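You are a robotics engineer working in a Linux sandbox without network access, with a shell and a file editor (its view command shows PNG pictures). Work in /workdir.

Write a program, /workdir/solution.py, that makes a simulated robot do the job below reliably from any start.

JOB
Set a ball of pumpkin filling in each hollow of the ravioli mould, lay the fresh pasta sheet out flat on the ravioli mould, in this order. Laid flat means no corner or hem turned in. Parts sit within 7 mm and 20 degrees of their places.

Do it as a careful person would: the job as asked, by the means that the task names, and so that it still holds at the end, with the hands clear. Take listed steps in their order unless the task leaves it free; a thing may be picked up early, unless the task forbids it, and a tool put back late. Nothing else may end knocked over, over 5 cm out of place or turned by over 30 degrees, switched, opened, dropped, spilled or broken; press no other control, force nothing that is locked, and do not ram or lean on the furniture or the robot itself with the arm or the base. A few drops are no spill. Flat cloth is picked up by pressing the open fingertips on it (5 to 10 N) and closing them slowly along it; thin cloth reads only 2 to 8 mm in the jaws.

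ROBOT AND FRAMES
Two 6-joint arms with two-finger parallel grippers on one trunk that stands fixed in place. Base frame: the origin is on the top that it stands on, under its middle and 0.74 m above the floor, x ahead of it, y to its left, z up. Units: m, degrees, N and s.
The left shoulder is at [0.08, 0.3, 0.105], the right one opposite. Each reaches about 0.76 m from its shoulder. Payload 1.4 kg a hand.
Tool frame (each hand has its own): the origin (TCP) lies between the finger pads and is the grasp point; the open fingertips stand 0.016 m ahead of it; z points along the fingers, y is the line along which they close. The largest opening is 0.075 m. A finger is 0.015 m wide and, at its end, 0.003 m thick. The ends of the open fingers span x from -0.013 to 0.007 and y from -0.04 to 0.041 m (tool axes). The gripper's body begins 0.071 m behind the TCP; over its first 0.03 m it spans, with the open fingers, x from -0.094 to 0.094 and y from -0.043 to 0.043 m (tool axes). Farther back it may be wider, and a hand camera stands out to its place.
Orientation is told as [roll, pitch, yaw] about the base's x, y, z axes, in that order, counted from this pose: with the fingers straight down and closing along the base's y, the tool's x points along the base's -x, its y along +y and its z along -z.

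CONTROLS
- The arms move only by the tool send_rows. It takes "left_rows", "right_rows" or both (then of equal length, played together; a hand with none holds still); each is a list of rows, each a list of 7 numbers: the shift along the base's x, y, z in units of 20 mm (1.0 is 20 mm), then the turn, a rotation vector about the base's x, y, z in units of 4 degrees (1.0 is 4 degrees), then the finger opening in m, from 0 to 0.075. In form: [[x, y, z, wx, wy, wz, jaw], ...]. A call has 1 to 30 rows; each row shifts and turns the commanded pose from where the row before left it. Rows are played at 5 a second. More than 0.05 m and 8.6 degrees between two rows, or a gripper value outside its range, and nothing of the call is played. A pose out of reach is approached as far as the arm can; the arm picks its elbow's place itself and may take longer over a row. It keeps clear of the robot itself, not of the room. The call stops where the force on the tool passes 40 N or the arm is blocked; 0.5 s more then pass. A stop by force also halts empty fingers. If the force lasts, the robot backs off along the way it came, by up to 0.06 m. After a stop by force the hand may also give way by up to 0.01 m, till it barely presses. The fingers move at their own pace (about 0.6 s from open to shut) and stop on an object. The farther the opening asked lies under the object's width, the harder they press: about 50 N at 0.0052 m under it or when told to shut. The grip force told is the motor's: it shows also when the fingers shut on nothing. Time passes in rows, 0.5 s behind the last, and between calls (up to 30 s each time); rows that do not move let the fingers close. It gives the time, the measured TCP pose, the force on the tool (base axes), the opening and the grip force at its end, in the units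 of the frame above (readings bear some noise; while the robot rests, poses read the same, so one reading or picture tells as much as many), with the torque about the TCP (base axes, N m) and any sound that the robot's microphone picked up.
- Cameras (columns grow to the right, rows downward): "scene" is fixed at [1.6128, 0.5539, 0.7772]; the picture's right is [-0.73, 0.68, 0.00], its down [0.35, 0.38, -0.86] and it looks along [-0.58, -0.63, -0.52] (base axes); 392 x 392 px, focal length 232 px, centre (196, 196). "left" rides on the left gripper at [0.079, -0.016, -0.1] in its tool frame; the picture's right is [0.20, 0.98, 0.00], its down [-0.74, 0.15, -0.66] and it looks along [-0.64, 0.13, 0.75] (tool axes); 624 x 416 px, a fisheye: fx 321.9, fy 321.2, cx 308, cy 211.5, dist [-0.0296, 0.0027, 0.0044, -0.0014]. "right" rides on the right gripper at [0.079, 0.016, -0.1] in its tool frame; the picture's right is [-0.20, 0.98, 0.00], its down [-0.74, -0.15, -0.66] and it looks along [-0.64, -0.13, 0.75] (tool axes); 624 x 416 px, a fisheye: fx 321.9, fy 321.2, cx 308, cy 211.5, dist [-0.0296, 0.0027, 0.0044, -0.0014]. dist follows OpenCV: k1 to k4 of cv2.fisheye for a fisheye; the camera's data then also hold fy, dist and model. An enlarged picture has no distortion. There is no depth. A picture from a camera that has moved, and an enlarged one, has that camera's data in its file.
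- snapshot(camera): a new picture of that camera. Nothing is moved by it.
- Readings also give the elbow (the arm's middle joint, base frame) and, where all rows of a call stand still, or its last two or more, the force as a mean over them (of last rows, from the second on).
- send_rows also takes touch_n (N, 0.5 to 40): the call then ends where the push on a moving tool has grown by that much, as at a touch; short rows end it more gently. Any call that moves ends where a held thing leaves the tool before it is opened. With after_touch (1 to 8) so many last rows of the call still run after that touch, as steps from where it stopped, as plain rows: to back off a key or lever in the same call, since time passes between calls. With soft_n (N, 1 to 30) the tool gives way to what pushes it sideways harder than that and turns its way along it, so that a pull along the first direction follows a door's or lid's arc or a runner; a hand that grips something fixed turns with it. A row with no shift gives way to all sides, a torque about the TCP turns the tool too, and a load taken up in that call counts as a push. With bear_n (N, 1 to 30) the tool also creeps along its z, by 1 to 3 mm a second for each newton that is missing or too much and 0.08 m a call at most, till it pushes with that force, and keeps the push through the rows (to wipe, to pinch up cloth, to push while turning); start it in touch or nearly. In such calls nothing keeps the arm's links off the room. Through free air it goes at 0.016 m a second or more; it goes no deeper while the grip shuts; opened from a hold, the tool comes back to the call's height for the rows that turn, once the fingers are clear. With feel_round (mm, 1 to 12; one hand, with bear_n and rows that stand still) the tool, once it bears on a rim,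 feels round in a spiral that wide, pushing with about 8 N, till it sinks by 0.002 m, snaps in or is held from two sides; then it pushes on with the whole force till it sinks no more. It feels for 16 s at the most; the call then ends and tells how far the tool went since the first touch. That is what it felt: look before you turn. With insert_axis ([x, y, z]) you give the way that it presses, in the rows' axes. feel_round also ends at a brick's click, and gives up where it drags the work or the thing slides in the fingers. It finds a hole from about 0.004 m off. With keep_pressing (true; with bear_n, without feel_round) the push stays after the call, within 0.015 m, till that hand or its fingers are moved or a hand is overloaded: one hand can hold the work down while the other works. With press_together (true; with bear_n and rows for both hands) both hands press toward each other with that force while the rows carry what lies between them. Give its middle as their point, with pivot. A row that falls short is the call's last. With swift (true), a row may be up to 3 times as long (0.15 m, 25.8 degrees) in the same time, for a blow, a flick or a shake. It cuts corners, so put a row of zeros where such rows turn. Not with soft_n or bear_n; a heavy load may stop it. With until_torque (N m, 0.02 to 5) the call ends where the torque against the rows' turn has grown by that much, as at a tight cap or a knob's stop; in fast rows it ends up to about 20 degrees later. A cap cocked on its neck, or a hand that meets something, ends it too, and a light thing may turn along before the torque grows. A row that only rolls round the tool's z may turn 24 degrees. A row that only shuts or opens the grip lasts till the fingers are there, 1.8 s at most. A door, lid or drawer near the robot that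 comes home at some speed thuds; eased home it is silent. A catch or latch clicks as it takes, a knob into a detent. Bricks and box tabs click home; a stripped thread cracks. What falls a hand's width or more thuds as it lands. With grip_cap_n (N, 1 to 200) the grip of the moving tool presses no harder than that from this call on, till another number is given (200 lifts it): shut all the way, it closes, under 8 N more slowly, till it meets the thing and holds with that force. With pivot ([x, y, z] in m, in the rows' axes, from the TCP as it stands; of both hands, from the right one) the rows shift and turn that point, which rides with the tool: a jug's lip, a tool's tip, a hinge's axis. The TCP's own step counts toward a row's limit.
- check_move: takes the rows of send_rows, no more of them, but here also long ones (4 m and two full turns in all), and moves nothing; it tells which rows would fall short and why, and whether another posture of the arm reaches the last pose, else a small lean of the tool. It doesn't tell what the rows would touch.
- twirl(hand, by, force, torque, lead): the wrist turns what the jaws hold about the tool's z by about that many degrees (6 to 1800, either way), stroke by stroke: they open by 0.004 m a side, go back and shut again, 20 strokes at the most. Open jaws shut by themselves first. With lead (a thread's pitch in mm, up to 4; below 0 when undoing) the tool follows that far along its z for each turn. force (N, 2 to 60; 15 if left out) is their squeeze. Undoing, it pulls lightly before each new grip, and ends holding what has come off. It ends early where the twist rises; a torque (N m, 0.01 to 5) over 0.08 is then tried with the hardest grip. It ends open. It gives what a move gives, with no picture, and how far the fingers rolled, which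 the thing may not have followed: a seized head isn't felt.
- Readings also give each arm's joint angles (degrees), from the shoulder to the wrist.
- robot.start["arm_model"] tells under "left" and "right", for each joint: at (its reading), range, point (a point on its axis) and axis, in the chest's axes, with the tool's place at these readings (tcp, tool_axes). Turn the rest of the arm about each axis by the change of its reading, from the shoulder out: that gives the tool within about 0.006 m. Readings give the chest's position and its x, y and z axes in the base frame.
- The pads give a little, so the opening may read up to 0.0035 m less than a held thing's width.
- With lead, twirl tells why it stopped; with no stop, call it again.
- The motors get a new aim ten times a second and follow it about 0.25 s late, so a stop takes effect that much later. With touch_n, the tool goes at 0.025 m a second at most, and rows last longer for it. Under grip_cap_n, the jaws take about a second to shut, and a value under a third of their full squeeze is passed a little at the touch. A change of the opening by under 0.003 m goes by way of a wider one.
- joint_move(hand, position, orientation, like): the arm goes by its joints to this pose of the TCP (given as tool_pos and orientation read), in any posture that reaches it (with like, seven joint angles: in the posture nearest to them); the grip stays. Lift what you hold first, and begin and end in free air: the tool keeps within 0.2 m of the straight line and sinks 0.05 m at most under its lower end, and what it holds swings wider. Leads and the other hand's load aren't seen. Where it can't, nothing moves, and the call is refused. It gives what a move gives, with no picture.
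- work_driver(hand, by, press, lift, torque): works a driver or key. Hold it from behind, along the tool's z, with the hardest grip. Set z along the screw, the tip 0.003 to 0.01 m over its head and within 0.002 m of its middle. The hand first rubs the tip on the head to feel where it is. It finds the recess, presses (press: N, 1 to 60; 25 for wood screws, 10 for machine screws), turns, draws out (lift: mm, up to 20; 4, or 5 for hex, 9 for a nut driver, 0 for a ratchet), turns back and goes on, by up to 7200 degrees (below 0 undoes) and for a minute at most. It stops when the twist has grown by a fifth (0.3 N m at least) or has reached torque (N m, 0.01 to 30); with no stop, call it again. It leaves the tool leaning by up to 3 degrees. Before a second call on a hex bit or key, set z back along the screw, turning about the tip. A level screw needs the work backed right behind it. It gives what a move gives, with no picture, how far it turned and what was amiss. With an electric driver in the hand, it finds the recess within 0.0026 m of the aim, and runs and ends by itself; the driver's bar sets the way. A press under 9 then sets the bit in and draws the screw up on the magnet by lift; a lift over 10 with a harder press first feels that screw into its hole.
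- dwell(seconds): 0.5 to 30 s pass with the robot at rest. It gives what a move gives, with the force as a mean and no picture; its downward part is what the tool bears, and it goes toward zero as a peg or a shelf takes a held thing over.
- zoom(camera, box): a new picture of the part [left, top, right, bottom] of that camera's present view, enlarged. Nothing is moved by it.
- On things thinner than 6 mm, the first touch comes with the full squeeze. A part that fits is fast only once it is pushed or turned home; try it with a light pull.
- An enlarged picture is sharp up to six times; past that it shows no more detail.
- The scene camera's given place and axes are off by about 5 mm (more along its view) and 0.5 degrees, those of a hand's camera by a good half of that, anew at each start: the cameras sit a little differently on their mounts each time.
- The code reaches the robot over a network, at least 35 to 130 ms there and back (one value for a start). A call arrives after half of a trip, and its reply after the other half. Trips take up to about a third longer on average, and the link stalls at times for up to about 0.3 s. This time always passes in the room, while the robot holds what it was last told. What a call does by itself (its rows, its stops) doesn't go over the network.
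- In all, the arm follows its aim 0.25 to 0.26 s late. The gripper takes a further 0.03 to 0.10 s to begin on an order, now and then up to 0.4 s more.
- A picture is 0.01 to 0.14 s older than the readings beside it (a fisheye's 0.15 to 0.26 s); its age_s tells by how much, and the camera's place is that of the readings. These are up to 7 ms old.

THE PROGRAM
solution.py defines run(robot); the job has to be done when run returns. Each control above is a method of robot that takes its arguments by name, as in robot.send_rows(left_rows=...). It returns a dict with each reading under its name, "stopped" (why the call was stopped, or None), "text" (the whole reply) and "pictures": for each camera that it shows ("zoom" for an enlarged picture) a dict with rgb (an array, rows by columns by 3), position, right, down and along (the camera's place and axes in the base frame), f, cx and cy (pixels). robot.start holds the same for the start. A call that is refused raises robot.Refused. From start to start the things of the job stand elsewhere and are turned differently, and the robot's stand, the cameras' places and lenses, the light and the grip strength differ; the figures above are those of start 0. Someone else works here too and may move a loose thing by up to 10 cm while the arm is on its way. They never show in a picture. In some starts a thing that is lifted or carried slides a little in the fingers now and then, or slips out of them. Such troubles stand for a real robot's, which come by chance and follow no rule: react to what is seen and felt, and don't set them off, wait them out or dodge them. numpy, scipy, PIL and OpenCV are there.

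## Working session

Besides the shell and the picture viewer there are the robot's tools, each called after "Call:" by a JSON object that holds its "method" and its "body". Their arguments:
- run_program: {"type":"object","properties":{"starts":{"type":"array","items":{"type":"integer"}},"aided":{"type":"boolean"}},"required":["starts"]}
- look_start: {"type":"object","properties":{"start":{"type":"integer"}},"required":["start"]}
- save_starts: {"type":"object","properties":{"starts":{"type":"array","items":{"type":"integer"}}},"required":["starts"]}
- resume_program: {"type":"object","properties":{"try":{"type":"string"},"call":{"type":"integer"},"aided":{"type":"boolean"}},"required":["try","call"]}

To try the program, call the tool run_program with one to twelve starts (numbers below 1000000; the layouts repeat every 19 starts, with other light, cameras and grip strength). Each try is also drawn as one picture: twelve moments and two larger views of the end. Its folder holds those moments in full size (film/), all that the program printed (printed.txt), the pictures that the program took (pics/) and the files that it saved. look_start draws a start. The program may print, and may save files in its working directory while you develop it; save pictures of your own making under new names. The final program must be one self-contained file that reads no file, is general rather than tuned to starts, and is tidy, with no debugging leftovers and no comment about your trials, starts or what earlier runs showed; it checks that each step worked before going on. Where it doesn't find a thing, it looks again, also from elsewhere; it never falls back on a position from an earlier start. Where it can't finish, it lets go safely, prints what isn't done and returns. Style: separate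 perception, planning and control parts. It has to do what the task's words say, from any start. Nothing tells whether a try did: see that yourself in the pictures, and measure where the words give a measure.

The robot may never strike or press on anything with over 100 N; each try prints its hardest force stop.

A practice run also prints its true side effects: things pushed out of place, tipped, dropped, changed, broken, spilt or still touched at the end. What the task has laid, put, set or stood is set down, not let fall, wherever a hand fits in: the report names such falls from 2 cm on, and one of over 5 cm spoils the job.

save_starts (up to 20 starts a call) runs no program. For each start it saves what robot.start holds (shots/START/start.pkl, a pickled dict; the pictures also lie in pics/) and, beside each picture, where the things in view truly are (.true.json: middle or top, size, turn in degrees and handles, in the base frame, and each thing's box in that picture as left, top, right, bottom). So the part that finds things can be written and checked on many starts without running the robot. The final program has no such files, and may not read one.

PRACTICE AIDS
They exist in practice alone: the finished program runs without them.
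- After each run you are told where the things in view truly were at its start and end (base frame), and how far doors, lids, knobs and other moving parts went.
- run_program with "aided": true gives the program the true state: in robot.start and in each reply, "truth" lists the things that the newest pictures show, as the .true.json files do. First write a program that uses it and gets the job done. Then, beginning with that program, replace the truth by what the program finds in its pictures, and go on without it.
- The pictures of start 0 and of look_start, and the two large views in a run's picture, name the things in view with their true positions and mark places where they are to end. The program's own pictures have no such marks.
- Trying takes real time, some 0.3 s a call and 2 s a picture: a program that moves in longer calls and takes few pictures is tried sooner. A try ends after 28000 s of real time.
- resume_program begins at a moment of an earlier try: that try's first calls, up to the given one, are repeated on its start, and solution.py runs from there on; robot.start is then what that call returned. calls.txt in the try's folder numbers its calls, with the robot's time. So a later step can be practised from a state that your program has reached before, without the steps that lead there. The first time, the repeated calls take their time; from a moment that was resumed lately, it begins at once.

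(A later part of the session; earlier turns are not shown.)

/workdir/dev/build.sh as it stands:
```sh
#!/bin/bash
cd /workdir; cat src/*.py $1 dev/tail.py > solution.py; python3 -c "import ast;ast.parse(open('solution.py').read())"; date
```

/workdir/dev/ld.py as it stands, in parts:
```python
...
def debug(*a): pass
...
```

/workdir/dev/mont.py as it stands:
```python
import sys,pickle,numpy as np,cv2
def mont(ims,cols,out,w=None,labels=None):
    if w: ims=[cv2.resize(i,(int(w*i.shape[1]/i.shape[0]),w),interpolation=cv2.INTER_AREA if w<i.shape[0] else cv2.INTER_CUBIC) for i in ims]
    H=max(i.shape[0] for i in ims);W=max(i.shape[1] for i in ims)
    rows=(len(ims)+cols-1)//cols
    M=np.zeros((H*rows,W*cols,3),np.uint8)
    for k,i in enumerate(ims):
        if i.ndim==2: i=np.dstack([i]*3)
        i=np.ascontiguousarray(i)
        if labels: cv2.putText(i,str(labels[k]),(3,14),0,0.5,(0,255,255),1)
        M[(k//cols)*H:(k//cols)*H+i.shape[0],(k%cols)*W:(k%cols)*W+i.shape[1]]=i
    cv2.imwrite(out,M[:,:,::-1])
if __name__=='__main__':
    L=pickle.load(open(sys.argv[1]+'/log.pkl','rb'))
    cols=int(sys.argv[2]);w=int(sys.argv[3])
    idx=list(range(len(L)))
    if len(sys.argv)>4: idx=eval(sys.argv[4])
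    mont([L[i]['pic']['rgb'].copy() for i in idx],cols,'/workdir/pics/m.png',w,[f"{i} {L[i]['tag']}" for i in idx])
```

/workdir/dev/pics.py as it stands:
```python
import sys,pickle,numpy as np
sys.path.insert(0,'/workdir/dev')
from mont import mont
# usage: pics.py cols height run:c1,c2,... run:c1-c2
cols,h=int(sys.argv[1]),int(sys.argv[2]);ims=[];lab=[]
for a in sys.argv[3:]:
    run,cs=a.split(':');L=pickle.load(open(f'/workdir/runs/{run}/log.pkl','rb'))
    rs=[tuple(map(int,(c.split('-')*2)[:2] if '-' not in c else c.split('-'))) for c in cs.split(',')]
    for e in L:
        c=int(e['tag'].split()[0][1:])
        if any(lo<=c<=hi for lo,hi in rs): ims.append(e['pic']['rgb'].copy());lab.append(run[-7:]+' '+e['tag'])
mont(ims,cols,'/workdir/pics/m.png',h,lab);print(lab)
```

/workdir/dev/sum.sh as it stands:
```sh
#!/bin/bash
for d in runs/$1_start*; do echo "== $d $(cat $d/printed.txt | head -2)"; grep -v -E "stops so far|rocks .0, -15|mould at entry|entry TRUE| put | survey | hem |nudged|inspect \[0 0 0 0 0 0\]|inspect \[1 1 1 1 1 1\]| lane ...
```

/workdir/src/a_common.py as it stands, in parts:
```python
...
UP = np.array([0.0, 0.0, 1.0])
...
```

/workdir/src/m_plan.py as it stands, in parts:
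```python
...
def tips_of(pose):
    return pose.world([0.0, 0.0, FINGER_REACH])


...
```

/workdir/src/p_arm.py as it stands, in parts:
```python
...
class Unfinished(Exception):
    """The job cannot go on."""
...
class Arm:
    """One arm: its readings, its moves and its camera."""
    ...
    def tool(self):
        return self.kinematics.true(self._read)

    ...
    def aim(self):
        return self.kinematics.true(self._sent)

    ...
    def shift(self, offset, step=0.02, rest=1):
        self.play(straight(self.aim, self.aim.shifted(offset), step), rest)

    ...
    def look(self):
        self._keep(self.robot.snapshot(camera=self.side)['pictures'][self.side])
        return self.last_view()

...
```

```bash
cd /workdir; cat src/c_ball.py src/d_mould.py src/m_plan.py; dev/sum.sh 044 220
```

```text
# ------------------------------------------------------------------ balls

def filling_mask(view):
    red, green, blue = np.moveaxis(cv2.GaussianBlur(view.rgb, (0, 0), 0.8), -1, 0)
    orange = (blue < 0.56 * green) & (blue < 0.36 * red) & (green < 0.74 * red) & (red > 45)
    return ndimage.binary_opening(ndimage.binary_fill_holes(orange))


def ring_pixels(view, axis, angle, count=48):
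    """Pixels on a cone round a line of sight, with their outward normals."""
    first = unit(np.cross(axis, view.camera.R[:, 0]))
    around = np.linspace(0, 2 * np.pi, count, endpoint=False)[:, None]
    spokes = np.cos(around) * first + np.sin(around) * np.cross(axis, first)
    pixels = view.project(view.camera.p + axis + np.tan(angle) * spokes)
    return pixels, unit(pixels - view.project(view.camera.p + axis))


def fit_cone(rays, axis, angle, pixel):
    """The axis and half angle of the cone on which most rays lie, and which do."""
    def misses(x):
        return (np.arccos(np.clip(rays @ unit(turn(x[:3]) @ axis), -1, 1)) - x[3]) / pixel

    fit = least_squares(lambda x: np.r_[misses(x), x[:3] @ axis / pixel], np.r_[0, 0, 0, angle],
                        loss='cauchy', f_scale=0.8, x_scale=pixel)
    return turn(fit.x[:3]) @ axis, fit.x[3], np.abs(misses(fit.x)) < 1.3


@dataclass
class Ball:
    p: np.ndarray          # its middle, placed along the line of sight by its apparent size
    sight: np.ndarray      # that line's direction
    whole: float           # the share of its outline that was seen

    def on_level(self, z):
        return self.p + self.sight * (z - self.p[2]) / min(self.sight[2], -1e-3)


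def find_balls(view):
    """Every round orange thing in a view, taken to be a ball."""
    labels, count = ndimage.label(filling_mask(view))
    pixel = 1 / view.focal[0]
    balls = []
    for index, box in enumerate(ndimage.find_objects(labels), 1):
        blob = np.pad(labels[box] == index, 1)
        if blob.sum() < 20:
            continue
        depth = ndimage.distance_transform_edt(blob)
        smallest = max(2.5, 0.55 * depth.max())
        while True:
            row, column = np.unravel_index(depth.argmax(), depth.shape)
            radius = depth[row, column]
            if radius < smallest:
                break
            rows, columns = np.indices(depth.shape)
            depth[np.hypot(rows - row, columns - column) < 1.6 * radius] = 0
            axis = view.rays([box[1].start + column - 1, box[0].start + row - 1])
            ball = fit_ball(view, axis, (radius + 0.5) * pixel)
            if ball is not None and all(ball.sight @ other.sight < np.cos(radius * pixel) for other in balls):
                balls.append(ball)
    return balls


def fit_ball(view, axis, angle):
    pixel = 1 / view.focal[0]
    for reach in (max(3.0, 0.3 * angle / pixel), max(2.0, 0.12 * angle / pixel), 2.0):
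        pixels, normals = ring_pixels(view, axis, angle)
        found, strength = find_edges(view, pixels, normals, round(reach))
        good = strength > 0.06
        if good.sum() < 12:
            return None
        axis, angle, inside = fit_cone(view.rays(found[good]), axis, angle, pixel)
        if not 2 * pixel < angle < 0.4:
            return None
    if inside.sum() < 14:
        return None
    return Ball(view.camera.p + axis * BALL_RADIUS / np.sin(angle), axis, inside.sum() / len(pixels))


def ball_near(view, point):
    """The ball whose middle is expected near a point, or None."""
    towards = point - view.camera.p
    ball = fit_ball(view, unit(towards), BALL_RADIUS / np.linalg.norm(towards))
    return ball if ball is not None and np.linalg.norm(ball.p - point) < 0.014 else None

# ------------------------------------------------------------------ mould

def ring_mean(values, seen, inner, outer, cell):
    """Mean of the seen values in a ring round each cell of a map, and the share that is seen."""
    steps = np.arange(-int(outer / cell), int(outer / cell) + 1) * cell
    distance = np.hypot(*np.meshgrid(steps, steps))
    return window_mean(values, seen, (distance >= inner) & (distance <= outer))


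def mould_guesses(view, centre, half, yaws, count):
    """Level poses at which a map shows six dark discs in a field of dough, best first."""
    cell = 0.003
    points, colours, seen = view.from_above(centre, half + 0.12, MOULD_TOP, cell)
    green, blue = colours[..., 1] + 10, colours[..., 2] + 10
    disc, disc_seen = ring_mean(green, seen, 0, 0.017, cell)
    ring, ring_seen = ring_mean(green, seen, 0.023, 0.029, cell)
    spread = np.sqrt(np.maximum(ring_mean(green ** 2, seen, 0.023, 0.029, cell)[0] - ring ** 2, 0))
    yellow = 1 - ring_mean(blue, seen, 0.023, 0.029, cell)[0] / (ring + 1)
    hollow = np.clip((ring - disc - 0.7 * spread) / (ring + 1), -0.05, 0.2) * np.clip(yellow / 0.08 - 1.5, 0, 1)
    hollow = np.where((disc_seen > 0.35) & (ring_seen > 0.35), hollow, 0.02).astype(np.float32)
    hollow = cv2.GaussianBlur(cv2.dilate(hollow, np.ones((3, 3))), (0, 0), 1.0)

    def shifted(offset):
        move = np.float32([[1, 0, -offset[0] / cell], [0, 1, -offset[1] / cell]])
        return cv2.warpAffine(hollow, move, hollow.shape[::-1], borderValue=0.02)

    scores = np.array([sum(shifted(o) for o in HOLLOWS @ about_z(yaw).T) for yaw in yaws])
    return best_poses(scores, yaws, points, centre, half, 0.3, count)


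def fit_mould(view, pose, tilt_spread):
    """Refine a mould's pose on the edges of its hollows and lining; gives it and its support."""
    spokes = np.array([direction(angle) for angle in range(0, 360, 12)])
    border, border_normals = rectangle_outline(LINING, 0.006)
    model = np.vstack([(HOLLOWS[:, None] + HOLLOW_RADIUS * spokes).reshape(-1, 3), border])
    outward = np.vstack([np.tile(spokes, (len(HOLLOWS), 1)), border_normals])
    parts = np.r_[np.repeat(np.arange(6), len(spokes)), 8 + border_normals @ [1, 2, 0]].astype(int)
    rims = parts < 6
    scale = view.focal[0] / np.linalg.norm(pose.p - view.camera.p)
    around = cv2.dilate(view.rgb[..., 0], np.ones((9, 9)))
    around = cv2.GaussianBlur(around, (0, 0), 6) + 20
    light, grey = (view.rgb @ np.float32(mix) / around for mix in ((0.5, 0.5, 0), (-0.6, -0.4, 1)))
    for reach in (0.007, 0.005, 0.003, 0.002, 0.0015):
        pixels, normals = image_normals(view, pose.world(model), outward @ pose.R.T)
        reach = max(2, round(reach * scale))
        found, strength = np.zeros_like(pixels), np.zeros(len(pixels))
        found[rims], strength[rims] = find_edges(view, pixels[rims], normals[rims], reach, light)
        found[~rims], strength[~rims] = find_edges(view, pixels[~rims], normals[~rims], reach, grey)
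        good = strength > 0.03
        if good.sum() < 40:
            return pose, 0.0

        def misses(step, start=pose):
            moved = start.nudged(step)
            edges = ((view.project(moved.world(model[good])) - found[good]) * normals[good]).sum(1)
            level = np.r_[moved.R[:2, 2] / np.radians(tilt_spread), (moved.p[2] - MOULD_TOP) / (0.005 * tilt_spread)]
            return np.r_[edges, np.tile(level, 4) / 2]

        fit = least_squares(misses, np.zeros(6), loss='soft_l1', f_scale=0.6, x_scale=[0.001] * 3 + [0.01] * 3)
        pose = pose.nudged(fit.x)
    agrees = np.zeros(len(model), bool)
    agrees[good] = np.abs(fit.fun[:good.sum()]) < max(1.0, 0.0008 * scale)
    seen = view.read(pixels[None])[1][0]
    shares = [agrees[parts == part].sum() / (seen & (parts == part)).sum()
              for part in np.unique(parts) if (seen & (parts == part)).sum() >= 10]
    if len(shares) < 4:
        return pose, 0.0
    return pose, float(np.mean(shares) - 0.12 * sum(share < 0.25 for share in shares) - 0.015 * (10 - len(shares)))


def find_mould(view, centre, half, yaw=None, tilt_spread=3.0, least=0.55):
    """The pose of the middle of the mould's top, within half of a centre and near a yaw if given."""
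    yaws = np.arange(0, 180, 4) if yaw is None else yaw + np.arange(-9, 10, 3)
    guesses = mould_guesses(view, centre, half, yaws, 1 if half < 0.03 else 5)
    bare = view.without(ndimage.binary_dilation(filling_mask(view), iterations=2))
    pose, support = max((fit_mould(bare, guess, tilt_spread) for guess in guesses),
                        key=lambda fit: fit[1], default=(None, 0))
    return pose if support > least else None


def filled_hollows(view, mould):
    """For each hollow, whether a ball is seen in it, and whether the hollow is in sight."""
    tops = view.project(mould.world(HOLLOWS + [0, 0, 0.002]))
    filling = cv2.blur(filling_mask(view).astype(np.float32), (5, 5))
    covered, seen = (values[0] for values in view.read(tops[None], filling))
    return covered > 0.5, seen


# =============================================================== PLANNING

class Kinematics:
    """What one arm can reach, from the robot's own model of it and the error learnt about that."""

    LEAST_BEND = 20      # of the elbow; in a straight arm the joints' friction reads as a large force

    def __init__(self, model, chest):
        joints = [i for i, axis in enumerate(model['axis']) if np.linalg.norm(axis) > 0.5]
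        self.zero = np.radians(model['at'])[joints]
        self.limits = np.radians(model['range'])[joints]
        self.points = np.array(model['point'])[joints] + chest
        self.axes = unit(np.array(model['axis'])[joints])
        upper, fore = unit(np.diff(self.points[1:4], axis=0))
        self.limits[2, 0] = self.zero[2] - np.arccos(upper @ fore) + np.radians(self.LEAST_BEND)
        self.tool = Pose(np.array(model['tcp']) + chest,
                         Rotation.from_matrix(np.array(model['tool_axes']).T).as_matrix())
        self.base = at_height(self.points[0], 0.0)
        self.error = np.zeros((2, 3))      # shift and turn from read to true, in axes that swing with the arm

    def azimuth(self, point):
        return heading(point - self.base)

    def radius(self, point):
        return flat_distance(point, self.base)

    def swing(self, point):
        return about_z(self.azimuth(point))

    def true(self, read):
        return read.nudged((self.error @ self.swing(read.p).T).ravel())

    def read(self, true):
        return true.nudged(-(self.error @ self.swing(true.p).T).ravel())

    def forward(self, angles):
        """The tool's pose, and each joint's place and axis."""
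        link, points, axes = Pose(np.zeros(3), np.eye(3)), [], []
        for point, axis, angle in zip(self.points, self.axes, angles - self.zero):
            points.append(link.world(point))
            axes.append(link.R @ axis)
            rotation = turn(axis * angle)
            link = Pose(link.world(point - rotation @ point), link.R @ rotation)
        return Pose(link.world(self.tool.p), link.R @ self.tool.R), np.array(points), np.array(axes)

    def reaches(self, pose, margin=4):
        """Whether joint angles that stay a margin inside their ranges give a tool pose."""
        pose = self.read(pose)
        low, high = self.limits[:, 0] + np.radians(margin), self.limits[:, 1] - np.radians(margin)
        angles = np.radians([self.azimuth(pose.p - 0.15 * pose.R[:, 2]) * self.axes[0, 2], 15, 100, 50, 90, 0])
        jaws = self.forward(angles)[0].R.T @ pose.R[:, 1]
        angles[5] = np.arctan2(-jaws[0], jaws[1]) * np.sign(self.axes[5] @ self.tool.R[:, 2])
        for _ in range(20):
            angles = np.clip(angles, low, high)
            tool, points, axes = self.forward(angles)
            error = np.r_[pose.p - tool.p, 0.15 * turn_of(pose.R @ tool.R.T)]
            if np.linalg.norm(error) < 3e-4:
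                return True
            jacobian = np.vstack([np.cross(axes, tool.p - points).T, 0.15 * axes.T])
            step = np.linalg.solve(jacobian.T @ jacobian + 1e-5 * np.eye(6), jacobian.T @ error)
            angles = angles + step * min(1, 0.4 / np.abs(step).max())
        return False

    def leaned(self, pose, margin=3):
        """The pose, leaned outwards about the fingertips as far as it takes to reach it; or None."""
        axis = -direction(self.azimuth(pose.p) + 90)
        for lean in range(0, 66, 3):
            candidate = tips_at(tips_of(pose), turn(axis * np.radians(lean)) @ pose.R)
            if self.reaches(candidate, margin):
                return candidate
        return None

    def line(self, start, goal, step):
        """Poses on the straight way from start to goal, leaned where they must be."""
        return [self.leaned(pose, 2) or pose for pose in straight(start, goal, step)[:-1]] + [goal]

    def arc(self, start, goal, step):
        """Poses from start to goal that swing round the shoulder."""
        def polar(pose):
            azimuth = self.azimuth(pose.p)
            relative = about_z(-azimuth) @ pose.R @ FINGERS_DOWN
            return np.r_[azimuth, self.radius(pose.p), pose.p[2],
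                         Rotation.from_matrix(relative).as_euler('xyz', degrees=True)]

        def pose_of(x):
            return Pose(self.base + x[1] * direction(x[0]) + x[2] * UP, attitude(x[3], x[4], x[5] + x[0]))

        first, last = polar(start), polar(goal)
        rough = [pose_of(x) for x in np.linspace(first, last, 9)]
        count = 8 * max(steps_between(a, b, step) for a, b in zip(rough, rough[1:]))
        between = [pose_of(x) for x in np.linspace(first, last, int(count) + 2)[1:-1]]
        return [self.leaned(pose, 2) or pose for pose in between] + [goal]

    def routes(self, start, goal, clearance, step):
        """Ways from start to goal that keep the TCP above a clearance, the shortest first."""
        def raised(pose, height, radius=0.0):
            point = at_height(pose.p, max(pose.p[2], height))
            point += direction(self.azimuth(point)) * max(0.0, radius - self.radius(point))
            return self.leaned(Pose(point, pose.R), 2) or Pose(point, pose.R)

        if flat_distance(start.p, goal.p) < 0.012 and steps_between(start, goal, 1.0) < 3:
            yield self.line(start, goal, 0.02)
        for height, radius in ((clearance, 0.0), (clearance, 0.24), (0.13, 0.0), (0.17, 0.3)):
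            stops = [raised(start, height), raised(start, height, radius),
                     raised(goal, height, radius), raised(goal, height)]
            path = self.line(start, stops[0], 0.02)
            for a, b in zip(stops, stops[1:]):
                path += self.arc(a, b, step)
            yield path + self.line(stops[-1], goal, 0.02)


def tips_of(pose):
    return pose.world([0.0, 0.0, FINGER_REACH])


def tips_at(point, axes):
    return Pose(point - FINGER_REACH * axes[:, 2], axes)


def steps_between(start, goal, step, turn_step=7.0):
    return max(np.linalg.norm(goal.p - start.p) / step,
               np.degrees(np.linalg.norm(turn_of(goal.R @ start.R.T))) / turn_step)


def straight(start, goal, step, turn_step=7.0):
    """Evenly spaced poses on the straight way from start to goal."""
    count = max(1, int(np.ceil(steps_between(start, goal, step, turn_step))))
    change = np.r_[goal.p - start.p, turn_of(goal.R @ start.R.T)]
    return [start.nudged(change * i / count) for i in range(1, count + 1)]


def parking_pose(kinematics):
    azimuth = 70 * np.sign(kinematics.base[1])
    return Pose(kinematics.base + 0.27 * direction(azimuth) + 0.14 * UP, attitude(0, 0, azimuth))


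def view_poses(kinematics, point, height, yaw=None):
    """Poses at a height from which the hand's camera looks at a point, facing a yaw if it can; best first."""
    azimuth = kinematics.azimuth(point)
    least = np.interp(kinematics.radius(point), [0.11, 0.2], [75, 0])
    yaws = [azimuth - np.sign(azimuth) * aside for aside in (least, min(least + 40, 95), -45, 90)]
    for yaw in yaws if yaw is None else [azimuth + wrap(yaw - azimuth, 180)] + yaws:
        for lean in range(0, 46, 3):
            axes = turn(-direction(azimuth + 90) * np.radians(lean)) @ attitude(0, 0, yaw)
            camera, sight = axes @ CAMERA, axes @ CLEAR_SIGHT
            place = at_height(point - camera - sight * (MOULD_TOP - height - camera[2]) / sight[2], height)
            place += direction(kinematics.azimuth(place)) * max(0.0, 0.14 - kinematics.radius(place))
            if kinematics.reaches(Pose(place, axes), 3):
                yield Pose(place, axes)
                break


def pitches(preferred=0):
    """The hand's pitches, from the preferred one outwards; below zero the fingers point away from the camera."""
    return sorted(range(-36, 33, 4), key=lambda pitch: abs(pitch - preferred + 1))


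def stances(kinematics, point, pitch):
    """Attitudes of one pitch, fingertips level, in which the arm can work at a point; the handiest first."""
    azimuth = kinematics.azimuth(point)
    stations = [at_height(point + 0.012 * direction(azimuth), z) for z in (0.085, 0.028)]
    for aside in (0, 30, -30, 60, -60, 90, -90):
        axes = attitude(0, pitch, azimuth - aside * np.sign(azimuth))
        if all(kinematics.reaches(Pose(station, axes)) for station in stations):
            yield axes
        elif aside == 0 and kinematics.radius(point) > 0.3:
            return
== runs/044_start25 Not done: enough
[4 278s] laid [ 4.4 -4.5] 12 180 TRUE [4,-5,6] [[86,73,-1],[-98,42,0],[-72,-82,-5],[84,-55,1]] 0.96 top 0.05 
[9 286s] bears 4.1 13.3
[9 286s] nudge [-1.3 40. 0. ] [2.5 3.9 0. ] -10 1.0 [-0.9 39.1 10.4] [ 3.9 -3.6 12.8]
```

```bash
cd /workdir; ls runs | tail -8; for r in 041 042 043; do dev/sum.sh $r 200; done; cat dev/xl.py | head -60
```

```text
040_start27
040_start28
040_start33
040_start37
041_start25
042_start37
043_start20
044_start25
== runs/041_start25 
[4 278s] laid [ 4.5 -4.6] 11 182 TRUE [4,-5,6] [[86,73,-1],[-98,42,0],[-72,-82,-5],[84,-55,1]] 0.96 top 0.05 
[9 286s] bears 4.1 14.6
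[9 286s] nudge [-1.2 39.9 0. ] [2.4 4. 0. ] -10 1.0 [-0.6 39. 10.6] [ 2.7 -2.2 13. ]
[15 291s] laid [ 3.2 -4.8] 12 179 TRUE [4,-5,6] [[86,73,0],[-98,42,0],[-72,-82,-5],[84,-56,1]] 0.97 top 0.05 
[20 299s] bears 4.1 15.2
[20 299s] nudge [-1.9 39.7 0. ] [3.7 4.1 0. ] -10 2.0 [-1.4 38.6 10.6] [ 3.8 -2.6 13.9]
[28 306s] laid [ 3. -3.6] 11 147 TRUE [4,-5,6] [[88,73,0],[-97,45,1],[-74,-80,-4],[85,-56,1]] 0.97 top 0.049 
[33 314s] bears 4.3 14.0
[33 314s] nudge [-2. 40.9 0. ] [4.1 3. 0. ] -10 2.4 [-0.9 40.1 10.6] [ 3.2 -3.8 13.7]
[41 322s] laid [ 3.4 -3.3] 10 102 TRUE [4,-4,6] [[89,72,1],[-96,47,1],[-75,-78,-4],[85,-58,1]] 0.96 top 0.049 
[46 329s] bears 3.7 15.3
[46 329s] nudge [-1.9 41.2 0. ] [3.7 2.7 0. ] -10 2.0 [-1. 40. 10.2] [ 2.6 -3.1 14.4]
[53 336s] laid [ 2.9 -4.4] 9 103 TRUE [4,-4,6] [[90,71,1],[-95,48,1],[-75,-78,-3],[84,-59,1]] 0.96 top 0.049 
[58 343s] bears 4.0 13.9
[58 343s] nudge [-1.7 40.1 0. ] [3.3 3.9 0. ] -9 1.5 [-1. 38.9 10.9] [ 2.5 -2.6 14. ]
[66 351s] laid [ 3. -4.1] 9 90 TRUE [4,-3,6] [[90,71,1],[-95,48,1],[-76,-77,-3],[84,-59,1]] 0.96 top 0.049 
[71 358s] bears 3.9 14.5
[71 358s] nudge [-1.6 40.4 0. ] [3.2 3.7 0. ] -9 2.2 [-0.9 39.1 10.4] [ 2.5 -3.2 16.3]
[79 366s] laid [ 3.1 -3.5] 8 77 TRUE [4,-3,6] [[90,71,1],[-95,50,1],[-77,-76,-3],[84,-59,1]] 0.96 top 0.049 
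[84 373s] bears 4.0 16.1
[84 373s] nudge [-1.4 41. 0. ] [2.8 3.1 0. ] -8 2.6 [-0.9 40. 10.3] [ 2. -2.5 14.9]
[91 380s] laid [ 3.2 -3. ] 8 74 TRUE [4,-3,6] [[90,71,1],[-94,51,2],[-77,-76,-2],[84,-59,1]] 0.97 top 0.049 
== runs/042_start37 
[4 385s] laid [ 9. -9.5] 15 476 TRUE [6,-12,6] [[82,70,1],[-99,26,1],[-62,-93,-14],[103,-40,-1]] 0.94 top 0.048 -1,-1,z21,t0
[11 394s] bears 5.2 8.1
[11 394s] nudge [ 1.5 35. 0. ] [-2.9 9. 0. ] -10 1.0 [ 0.3 34.7 1.8] [ 2.9 -3.6 7.3]
[18 400s] laid [-2.3 -5.3] 8 19 TRUE [-4,-6,6] [[83,65,1],[-102,47,-1],[-85,-79,-4],[91,-49,6]] 0.96 top 0.044 
[25 410s] bears 4.0 9.1
[25 410s] nudge [-4. 39.2 0. ] [8. 4.9 0. ] -8 3.6 [-5.7 39.5 1.9] [ 3.6 -2.3 8.6]
[32 417s] laid [ 1. -1.9] 4 25 TRUE [0,-3,6] [[89,62,1],[-94,57,1],[-86,-71,-1],[91,-51,5]] 0.96 top 0.045 
== runs/043_start20 
[4 313s] laid [ 2.5 -6.4] 2 0 TRUE [4,-4,6] [[98,59,1],[-90,58,3],[-83,-70,0],[96,-61,1]] 0.99 top 0.042 
[12 323s] bears 2.7 16.3
[12 323s] nudge [ 1.3 38.1 0. ] [-2.5 6.4 0. ] 0 1.0 [ 1.7 40.1 1.4] [ 1.4 -1.3 17.3]
[20 330s] laid [-1.1 1.1] 3 25 TRUE [1,2,6] [[94,64,1],[-94,64,1],[-87,-64,1],[91,-55,1]] 0.97 top 0.043 
_S=[{'gains': [1.0260130301556991, 1.0, 0.9821754270815769], 'err': [[0.0, 0.0, 0.0006368786951509997], [-0.02426502407704973, -0.04644988596879157, -1.8060231756593808e-17]], 'mount': [-0.0009776977326387867, -2.6950868734184752e-05, -0.0011310375799585453], 'seen': [[0.39966265310338844, 0.10395406770879272, 0.025907895527397237], [[-0.7668676824929803, 0.6417994016935975, -0.00273597031882492], [-0.6417887382252712, -0.7668715683304267, -0.003900406856537802], [-0.0046014166361903214, -0.001235181028112507, 0.9999886505819794]]], 'outlook': [[0.366, 0.1352, 0.139936878695151], [[-0.6541736946553638, 0.7506562056884432, 0.09258530165409858], [0.7491342355463423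, 0.6599267792221122, -0.05739811144913042], [-0.10418576847798361, 0.03181048454455264, -0.9940490021722735]]], 'lane': [401.8, 101.9, 21.8, -138.4, -0.5, 3.7, -0.0, -0.8], 'hold': [1, -36], 'g': 0.06520000000000001, 'p': [0.5852, 0.2796, 0.0551], 'stage': 'pinched'}, {'gains': [1.0260130301556991, 1.0, 0.9821754270815769], 'err': [[0.0, 0.0, 0.0006368786951509997], [-0.02426502407704973, -0.04644988596879157, -1.8060231756593808e-17]], 'mount': [-0.0009776977326387867, -2.6950868734184752e-05, -0.0011310375799585453], 'seen': [[0.39966265310338844, 0.10395406770879272, 0.025907895527397237], [[-0.7668676824929803, 0.6417994016935975, -0.00273597031882492], [-0.6417887382252712, -0.7668715683304267, -0.003900406856537802], [-0.0046014166361903214, -0.001235181028112507, 0.9999886505819794]]], 'outlook': [[0.366, 0.1352, 0.139936878695151], [[-0.6541736946553638, 0.7506562056884432, 0.09258530165409858], [0.7491342355463423, 0.6599267792221122, -0.05739811144913042], [-0.10418576847798361, 0.03181048454455264, -0.9940490021722735]]], 'lane': [401.8, 101.9, 21.8, -138.4, -0.5, 3.7, -0.0, -0.8], 'hold': [1, -36], 'g': 0.06520000000000001, 'p': [0.367, 0.1359, 0.1391], 'stage': 'laid'}, {'gains': [0.9639736833442168, 1.0, 1.0231745705427706], 'err': [[0.0, 0.0, 0.0013925709772079353], [0.015049049695553826, 0.06910348434019786, 2.040000259490676e-17]], 'mount': [-0.0013156250268363651, -0.0005224126915331882, 0.004272162393893605], 'seen': [[0.4101653179276709, 0.07042672617519996, 0.0270805436610507], [[-0.9138767357329328, 0.40598751255275806, -0.0018578313546912233], [-0.4059898624993113, -0.9138768915337288, 0.001121903935213131], [-0.0012423501554387753, 0.0017795426023565666, 0.9999976448943354]]], 'outlook': [[0.3901, 0.1009, 0.13789257097720795], [[-0.39551113469803634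, 0.9176456458884837, 0.038696394041034386], [0.9175221366471679, 0.3966606291794407, -0.028521465975404486], [-0.041521935073978736, 0.02422424076988695, -0.9988438892373697]]], 'lane': [409.2, 70.0, 34.2, -152.7, -3.7, -4.2, 0.3, -0.7], 'hold': [1, -24], 'g': 0.0658, 'p': [0.5892, 0.2554, 0.0705], 'stage': 'pinched'}, {'gains': [0.9639736833442168, 1.0, 1.0231745705427706], 'err': [[0.0, 0.0, 0.0013925709772079353], [0.015049049695553826, 0.06910348434019786, 2.040000259490676e-17]], 'mount': [-0.0013156250268363651, -0.0005224126915331882, 0.004272162393893605], 'seen': [[0.4101653179276709, 0.07042672617519996, 0.0270805436610507], [[-0.9138767357329328, 0.40598751255275806, -0.0018578313546912233], [-0.4059898624993113, -0.9138768915337288, 0.001121903935213131], [-0.0012423501554387753, 0.0017795426023565666, 0.9999976448943354]]], 'outlook': [[0.3901, 0.1009, 0.13789257097720795], [[-0.39551113469803634, 0.9176456458884837, 0.038696394041034386], [0.9175221366471679, 0.3966606291794407, -0.028521465975404486], [-0.041521935073978736, 0.02422424076988695, -0.9988438892373697]]], 'lane': [409.2, 70.0, 34.2, -152.7, -3.7, -4.2, 0.3, -0.7], 'hold': [1, -24], 'g': 0.0658, 'p': [0.3899, 0.1035, 0.1412], 'stage': 'laid'}, {'gains': [0.9798214832294457, 1.0, 0.9986766995469031], 'err': [[0.0, 0.0, -8.234946783972075e-05], [-0.01413574936942379, 0.04545386389915994, 2.169223449695935e-18]], 'mount': [0.0014130816312037918, 0.0017404686929034829, -0.004857997186592629], 'seen': [[0.20726549415236034, 0.21786028587828024, 0.026251186945931163], [[0.08380516710674799, -0.996482032678888, -0.000502508071549242], [0.9964818419400603, 0.08380553227212331, -0.0007559393696447307], [0.0007953929560527946, -0.00043738854353145084, 0.9999995880205691]]], 'outlook': [[0.1772, 0.222,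 0.13751765053216028], [[-0.9963243222156445, 0.08559979765370401, -0.0032433937752838096], [0.08560801898114082, 0.9963257918305748, -0.002486688420947133], [0.0030186168457171096, -0.0027552086714394534, -0.9999916483538828]]], 'lane': [206.5, 220.4, 24.9, 84.0, 1.1, -6.7, -0.1, 2.1], 'hold': [-1, 0], 'g': 0.067, 'p': [0.1838, -0.0531, 0.0625], 'stage': 'pinched'}, {'gains': [0.9798214832294457, 1.0, 0.9986766995469031], 'err': [[0.0, 0.0, -8.234946783972075e-05], [-0.01413574936942379, 0.04545386389915994, 2.169223449695935e-18]], 'mount': [0.0014130816312037918, 0.0017404686929034829, -0.004857997186592629], 'seen': [[0.20726549415236034, 0.21786028587828024, 0.026251186945931163], [[0.08380516710674799, -0.996482032678888, -0.000502508071549242], [0.9964818419400603, 0.08380553227212331, -0.0007559393696447307], [0.0007953929560527946, -0.00043738854353145084, 0.9999995880205691]]], 'outlook': [[0.1772, 0.222, 0.13751765053216028], [[-0.9963243222156445, 0.08559979765370401, -0.0032433937752838096], [0.08560801898114082, 0.9963257918305748, -0.002486688420947133], [0.0030186168457171096, -0.0027552086714394534, -0.9999916483538828]]], 'lane': [206.5, 220.4, 24.9, 84.0, 1.1, -6.7, -0.1, 2.1], 'hold': [-1, 0], 'g': 0.067, 'p': [0.1757, 0.2211, 0.1366], 'stage': 'laid'}, {'gains': [1.0147580903745612, 1.0, 0.950455521165485], 'err': [[0.0, 0.0, 0.00047450757947919975], [0.009733090125607599, 0.013958520160537847, -1.8811815579487047e-17]], 'mount': [0.001018266746790589, -0.00027213239937268636, -0.0007967680555680815], 'seen': [[0.3911382374878465, 0.08926683476797789, 0.026000958953079273], [[-0.5660672420142983, 0.8243585511504236, 0.000925561182070242], [-0.8243572612326775, -0.5660679951552962, 0.0014596964835207945], [0.001727243841002682, 6.32932814498881e-05, 0.9999985063102221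]]], 'outlook': [[0.3554, 0.1127, 0.1387745075794792], [[-0.8241212976320706, 0.5638462616562424, 0.05386538782476809], [0.5629575110863937, 0.8258699214623283, -0.031901622767831636], [-0.0624734143507886, 0.0040331179115405515, -0.9980384794481959]]], 'lane': [390.7, 87.2, 28.3, -126.8, 2.5, -0.9, -0.1, -0.9], 'hold': [1, -16], 'g': 0.06609999999999999, 'p': [0.5483, 0.2418, 0.0642], 'stage': 'pinched'}, {'gains': [1.0147580903745612, 1.0, 0.950455521165485], 'err': [[0.0, 0.0, 0.00047450757947919975], [0.009733090125607599, 0.013958520160537847, -1.8811815579487047e-17]], 'mount': [0.001018266746790589, -0.00027213239937268636, -0.0007967680555680815], 'seen': [[0.3911382374878465, 0.08926683476797789, 0.026000958953079273], [[-0.5660672420142983, 0.8243585511504236, 0.000925561182070242], [-0.8243572612326775, -0.5660679951552962, 0.0014596964835207945], [0.001727243841002682, 6.32932814498881e-05, 0.9999985063102221]]], 'outlook': [[0.3554, 0.1127, 0.1387745075794792], [[-0.8241212976320706, 0.5638462616562424, 0.05386538782476809], [0.5629575110863937, 0.8258699214623283, -0.031901622767831636], [-0.0624734143507886, 0.0040331179115405515, -0.9980384794481959]]], 'lane': [390.7, 87.2, 28.3, -126.8, 2.5, -0.9, -0.1, -0.9], 'hold': [1, -16], 'g': 0.06609999999999999, 'p': [0.3541, 0.1103, 0.1387], 'stage': 'laid'}]
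def experiment(robot):
    s=min(_S,key=lambda s:np.linalg.norm(np.array(s['p'])-robot.start['left_tool_pos']))
    place=Workplace(robot);place.arms[0].gains=np.array(s['gains']);arm=place.active=place.arms[0];arm.kinematics.error=np.array(s['err']);arm.mount_errors=[np.array(s['mount'])]*15;arm.pose_errors=[arm.kinematics.error]*2
    seen=place.mould=Pose(*map(np.array,s['seen']));outlook=Pose(*map(np.array,s['outlook']));ln=s['lane'];arm.jaw=0.0
    c=Covering(place);hold=Hold(arm.kinematics,*s['hold'],ln[4]);now=mould=Pose(np.array(ln[:3])/1000,about_z(ln[3]))
    try:
        if s['stage']=='pinched':
            arm._sent=arm._read.shifted(0.005*UP)
            now=c.lay(arm,hold,mould,np.array([s['g']-PINCH[0],0,0]))
        else: arm._sent=arm._read
        c.centre(arm, hold, now, *(now.carrying(mould, pose) for pose in (outlook, seen)))
    except (Unfinished, Interrupted) as reason: print('Not done:', reason)
```

```bash
cd /workdir; dev/sum.sh 040 150 | grep -E "==|hold|laid|pinched|sheet|touch" | cut -c1-150
```

```text
== runs/040_start19 
[162 171s] sheet [597.8 287.4] -136.7 footing 21 
[163 171s] hold left 1 -20 [4, 0, 0, 0, 0, 0, 0]
[184 197s] touch -3.3 [67.4 -0.5 12.8] 0.4
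[188 208s] pinched 3.2
[201 235s] laid [-2. -0.7] 6 22 
== runs/040_start20 Not done: the sheet was not found
[211 205s] sheet [124.3 -88.9] 89.9 footing -48 
[227 229s] sheet [ 159.2 -110.3] 87.9 footing -1 
[242 251s] sheet [ 173.8 -120.1] 86.1 footing 17 
[243 251s] hold left -1 0 [0, 0, 0, 0, 0, 0, 0]
[264 280s] touch -3.5 [67. 0.5 12.9] 0.4
[268 286s] pinched 2.7
[283 311s] laid [ 2. -6.5] 2 0 
[297 328s] sheet not seen
== runs/040_start21 
[148 149s] sheet [600.1 287.5] -134.3 footing 8 
[164 174s] sheet [600.8 289.5] -135.8 footing 12 
[165 174s] hold left 1 -16 [0, 0, 0, 0, 0, 0, 0]
[186 198s] touch -3.4 [65.8 0. 12.8] -0.1
[190 208s] pinched 3.2
[202 228s] laid [0. 0.7] 2 0 
== runs/040_start22 
[293 337s] sheet [599.4 289.5] -135.1 footing -15 
[308 364s] sheet [627.6 312.5] -134.4 footing 7 
[324 389s] sheet [624.9 316.2] -137.3 footing 16 
[325 389s] hold left 1 -24 [0, 0, 0, 0, 0, 0, 0]
[347 417s] touch -4.1 [68.1 0.9 13.6] -0.3
[351 423s] pinched 2.3
[366 449s] laid [ 0.6 -2.1] 5 27 
== runs/040_start23 
[170 182s] sheet [595.8 290.1] -133.9 footing 33 
[171 182s] hold left 1 -16 [0, 0, 0, 0, 0, 0, 0]
[192 207s] touch -2.6 [66.1 -0.1 12. ] -1.1
[196 223s] pinched 3.1
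[210 246s] laid [-5. 2.5] 1 0 
[225 262s] laid [-4.1 3.5] 1 0 
[240 278s] laid [-4.1 4.1] 1 0 
[256 294s] laid [-3.3 4.4] 2 0 
[273 311s] laid [-2.7 4.1] 2 0 
[290 328s] laid [-1.5 2.4] 2 0 
== runs/040_start24 
[196 207s] sheet [596.8 288.2] -138.6 footing 5 
[214 235s] sheet [607. 282.4] -133.8 footing 12 
[215 235s] hold left 1 -24 [0, 0, 0, 0, 0, 0, 0]
[238 263s] touch 2.1 [66.2 1.6 7.3] 1.5
[242 270s] pinched 2.4
[257 295s] laid [-4.7 2.8] 3 0 
[271 311s] laid [-2.6 3.1] 4 6 
== runs/040_start25 Not done: the sheet does not lie flat on the middle of the mould
[147 154s] sheet [598.7 287.4] -139.0 footing -21 
[168 186s] sheet [629.1 315.6] -149.0 footing 2 
[188 216s] sheet [640.8 316.5] -142.4 footing 21 
[189 216s] hold left 1 -36 [0, 0, 0, 0, 0, 0, 0]
[212 244s] touch 1.8 [65.2 3. 7.7] 1.4
[216 251s] pinched 2.7
[231 276s] laid [ 4.5 -4.7] 12 175 
[243 292s] laid [2.3 4.2] 11 120 
[257 309s] laid [-0.6 10.1] 10 260 
[270 325s] laid [-1. 8.5] 11 230 
[283 341s] laid [-1.2 8.9] 11 271 
[296 357s] laid [-1.9 7.1] 13 281 
[309 374s] laid [-1.1 8.4] 13 330 
== runs/040_start26 
[175 185s] sheet [597.8 285.8] -142.4 footing 17 
[176 185s] hold left 1 -20 [12, 0, 0, 0, 0, 0, 0]
[198 212s] touch -0.8 [65.6 -0.9 10.2] 1.0
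[202 224s] pinched 2.6
[215 247s] laid [-1. 1.3] 7 48 
== runs/040_start27 
[193 175s] sheet [603.4 284.3] -136.9 footing 5 
[211 198s] sheet [589.2 289.7] -141.4 footing 13 
[212 198s] hold left 1 -20 [0, 0, 0, 0, 0, 0, 0]
[232 224s] touch -5.3 [67.2 0.6 14.7] -1.7
[236 231s] pinched 2.4
[250 254s] laid [-1.4 2.1] 1 0 
== runs/040_start28 
[184 175s] sheet [135.5 -74.7] 91.0 footing 14 
[185 175s] hold left -1 0 [4, 4, 0, 0, 0, 0, 0]
[207 203s] touch -2.7 [67.7 -1.9 12.1] 0.6
[211 213s] pinched 3.1
[224 236s] laid [-1.5 -3.1] 3 0 
== runs/040_start33 Not done: the sheet could not be seen from close by
[479 239s] sheet [123.9 -90.6] 95.2 footing None 
[480 239s] hold left -1 0 [4, 0, 0, 0, 0, 0, 0]
[495 262s] touch -22.6 [72.4 1.7 4. ] -2.1
[500 267s] touch -20.1 [72.9 -2.6 1.5] -1.9
[508 275s] touch -13.0 [71.8 -8.6 -5.6] -4.2
[513 283s] pinched 0.0
[519 294s] sheet [ 97.9 -97.5] 100.2 footing None 
[520 294s] hold left -1 0 [4, 0, 0, 0, 0, 0, 0]
[540 325s] touch -8.8 [76.1 -1.9 -9.8] 1.4
[549 334s] touch -8.7 [71.2 -1.3 -9.9] -0.7
[560 345s] touch -4.0 [ 72.3 11.9 -14.6] 4.2
[565 352s] pinched 0.0
[570 358s] sheet not seen
[582 394s] sheet [ 71.4 -104.3] 97.2 footing None 
[583 394s] hold left -1 0 [4, 0, 0, 0, 0, 0, 0]
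[605 429s] touch -2.9 [ 67.5 -8.7 -15.7] -2.8
[616 440s] touch -3.0 [ 71.3 -7.8 -15.6] -3.3
[627 451s] touch -3.0 [ 65.8 5. -15.6] 2.3
[631 461s] pinched 1.6
[645 486s] laid [149.4 -50.9] 36 2703 
[662 507s] laid [149.8 -53.1] 36 2777 
[680 529s] laid [150.8 -56.1] 36 2904 
[698 551s] laid [-36.7 -34.8] 19 1530 
[716 572s] laid [147.8 -52.1] 36 2565 
[734 594s] laid [-25.7 -37.8] 34 1312 
[752 619s] sheet not seen
[764 654s] sheet not seen
[777 689s] sheet [167.8 257.8] -86.6 footing None 
[780 695s] sheet not seen
== runs/040_start37 
[355 275s] sheet [601.4 285.3] -136.0 footing -3 
[369 299s] sheet [628.8 296.1] -145.5 footing 4 
[384 324s] sheet [641.2 289.3] -141.9 footing 18 
[385 324s] hold left 1 -24 [8, 0, 0, 0, 0, 0, 0]
[405 348s] touch -10.7 [65.8 4.1 20.2] 1.2
[409 359s] pinched 3.2
[424 383s] laid [ 9.1 -9.5] 15 473 
[438 400s] laid [ 4.5 -3.1] 17 329 
[454 418s] laid [ 2. -3.9] 17 261 
```

```bash
cd /workdir; grep -h -E "nudge " runs/040_start25/dbg.txt runs/040_start37/dbg.txt runs/040_start23/dbg.txt runs/040_start24/dbg.txt | cut -c1-150; cat dev/xp.py; tail -12 runs/044_start25/calls.txt | cut -c1-260
```

```text
[238 286s] nudge [ 2.3 39.8  0. ] [-3.2  3.3 -0. ] [ 1.  44.   4.4]
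[251 302s] nudge [  1.2 -40.3   0. ] [-1.6 -2.9 -0. ] [ -1.3 -33.5   3.6]
[264 318s] nudge [ -0.3 -34.4   0. ] [ 0.4 -7.  -0. ] [ -2.3 -30.2   3.8]
[277 334s] nudge [ -0.5 -36.    0. ] [ 0.7 -6.  -0. ] [ -2.8 -30.7   4. ]
[290 350s] nudge [ -0.6 -35.6   0. ] [ 0.8 -6.3 -0. ] [ -2.  -30.4   4. ]
[303 367s] nudge [ -1.  -37.4   0. ] [ 1.3 -5.  -0. ] [ -2.5 -32.5   3.7]
[433 394s] nudge [ 3. 35.  0.] [-4.2  6.7 -0. ] [ 1.4 34.8  3.2]
[447 411s] nudge [-71.   0.   0.] [-4.5  0.  -0. ] [-71.9   1.1   1.7]
[218 255s] nudge [70.5  0.   0. ] [ 5. -0. -0.] [71.4  1.3  2.1]
[234 272s] nudge [71.4  0.   0. ] [ 4.1 -0.  -0. ] [72.2  1.1  1.9]
[249 288s] nudge [ -2.  -40.4   0. ] [ 2.8 -2.9 -0. ] [ -1.3 -38.1   1.3]
[265 304s] nudge [ -1.6 -40.1   0. ] [ 2.3 -3.1 -0. ] [ -0.6 -38.5   0.8]
[282 321s] nudge [ -1.4 -40.4   0. ] [ 1.9 -2.9 -0. ] [ -0.2 -38.4   1.3]
[265 305s] nudge [70.8  0.   0. ] [ 4.7 -0.  -0. ] [71.9  1.   2.7]
_drag=Arm.drag
def _d(self,*a):
    self.look();self.robot.zoom(camera='scene',box=_BOX(self));_drag(self,*a);self.look()
    raise Unfinished('enough')
def _BOX(arm):
    v=View(arm.robot.start['pictures']['scene']);u=v.project(arm.tool.p);return [int(u[0]-25),int(u[1]-25),int(u[0]+25),int(u[1]+25)]
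Arm.drag=_d
236 278.1 s send_rows
237 278.1 s snapshot
238 279.7 s zoom
239 279.9 s check_move
240 282.7 s send_rows
241 284.1 s send_rows
242 285.1 s send_rows
243 286.0 s send_rows
244 286.1 s snapshot
245 286.2 s zoom
246 287.8 s send_rows
247 287.9 s snapshot
```

```bash
cd /workdir; cat > dev/xp.py <<'EOF'
def _pd(self, free, most, give=0.0065, force=18):
    debug('start', self.aim.p*1000, self.tool.p*1000, self.force)
    for k in range(13):
        self.shift(-0.003*UP)
        debug(round(self.aim.p[2]*1000-16-26,1), round(tips_of(self.tool)[2]*1000-26,1), self.force)
        if k in (4,12): self.look()
    raise Unfinished('enough')
Arm.press_down=_pd
EOF
dev/build.sh "dev/xl.py dev/xp.py"
```

```text
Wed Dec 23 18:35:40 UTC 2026
```

Call:
{"method": "resume_program", "body": {"try": "040_start25", "call": 231, "aided": true}}

```text
start 25: the program ran to its end; ended at 296 s after 24 calls; force stops 0; side effects: rv sheet is still touched; picture: runs/045_start25/film.png
truly, at the start (base frame, m): ravioli mould middle [0.396, 0.1, 0.013], turned 42.0 degrees; pumpkin filling ball middle [0.171, -0.208, 0.018], turned 57.0 degrees; pumpkin filling ball middle [0.21, -0.15, 0.018], turned 10.0 degrees; pumpkin filling ball middle [0.254, -0.1, 0.018], turned -111.0 degrees; pumpkin filling ball middle [0.115, -0.158, 0.018], turned -44.0 degrees; pumpkin filling ball middle [0.151, -0.107, 0.018], turned -165.0 degrees; pumpkin filling ball middle [0.195, -0.056, 0.018], turned 49.0 degrees; fresh pasta sheet middle [0.598, 0.287, 0.024], its own corners [[0.578, 0.18, 0.001], [0.703, 0.309, 0.001], [0.617, 0.396, 0.029], [0.494, 0.266, 0.001]], 98% lying open; ravioli mould top [0.396, 0.1, 0.026], turned 42.0 degrees; pasta board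 middle [0.615, 0.334, 0.014], turned 76.0 degrees; white platter middle [0.183, -0.129, 0.006], turned 52.0 degrees
truly, at the end (base frame, m): ravioli mould middle [0.396, 0.1, 0.013], turned 42.0 degrees; fresh pasta sheet middle [0.39, 0.101, 0.032], its own corners [[0.381, -0.012, 0.025], [0.496, 0.135, 0.026], [0.394, 0.21, 0.02], [0.296, 0.085, 0.027]], 96% lying open; ravioli mould top [0.396, 0.1, 0.026], turned 42.0 degrees; white platter middle [0.183, -0.129, 0.006], turned 52.0 degrees; pasta board middle [0.615, 0.334, 0.014], turned 76.0 degrees
Not done: enough
```

```bash
cd /workdir; cat runs/045_start25/dbg.txt | cut -c1-150; python3 dev/pics.py 2 416 045_start25:0-30 2>&1 | tail -3
```

```text
[4 278s] laid [ 4.4 -4.6] 12 185 TRUE [4,-5,6] [[86,73,-1],[-98,42,0],[-72,-82,-5],[84,-55,1]] 0.96 top 0.05 
[6 283s] start [426.7  70.7  65.7] [426.5  70.8  65.5] [-3.5  2.3 -0.5]
[7 284s] 20.7 21.2 [-2.1  2.6 -0.8]
[8 285s] 17.7 18.9 [-1.   0.5  0.8]
[9 286s] 14.7 16.4 [1.2 0.7 1.1]
[10 287s] 11.7 12.2 [ 1.9 -1.6  4.4]
[11 288s] 8.7 11.5 [ 3.5 -4.2  7.8]
[13 289s] 5.7 11.0 [ 3.8 -3.5 11.6]
[14 290s] 2.7 10.5 [ 2.1 -2.4 14.1]
[15 291s] -0.3 9.5 [ 1.8 -2.4 18.7]
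[16 292s] -3.3 9.0 [ 1.9 -3.2 22. ]
[17 293s] -6.3 8.2 [ 0.7 -2.5 23.5]
[18 294s] -9.3 7.3 [ 2.1 -1.8 27. ]
[19 295s] -12.3 6.5 [ 2.  -3.6 29.2]
[20 296s] -15.3 3.3 [ 1.  -2.6 30. ]
['start25 c3 278s', 'start25 c4 278s', 'start25 c12 288s', 'start25 c21 296s']
```

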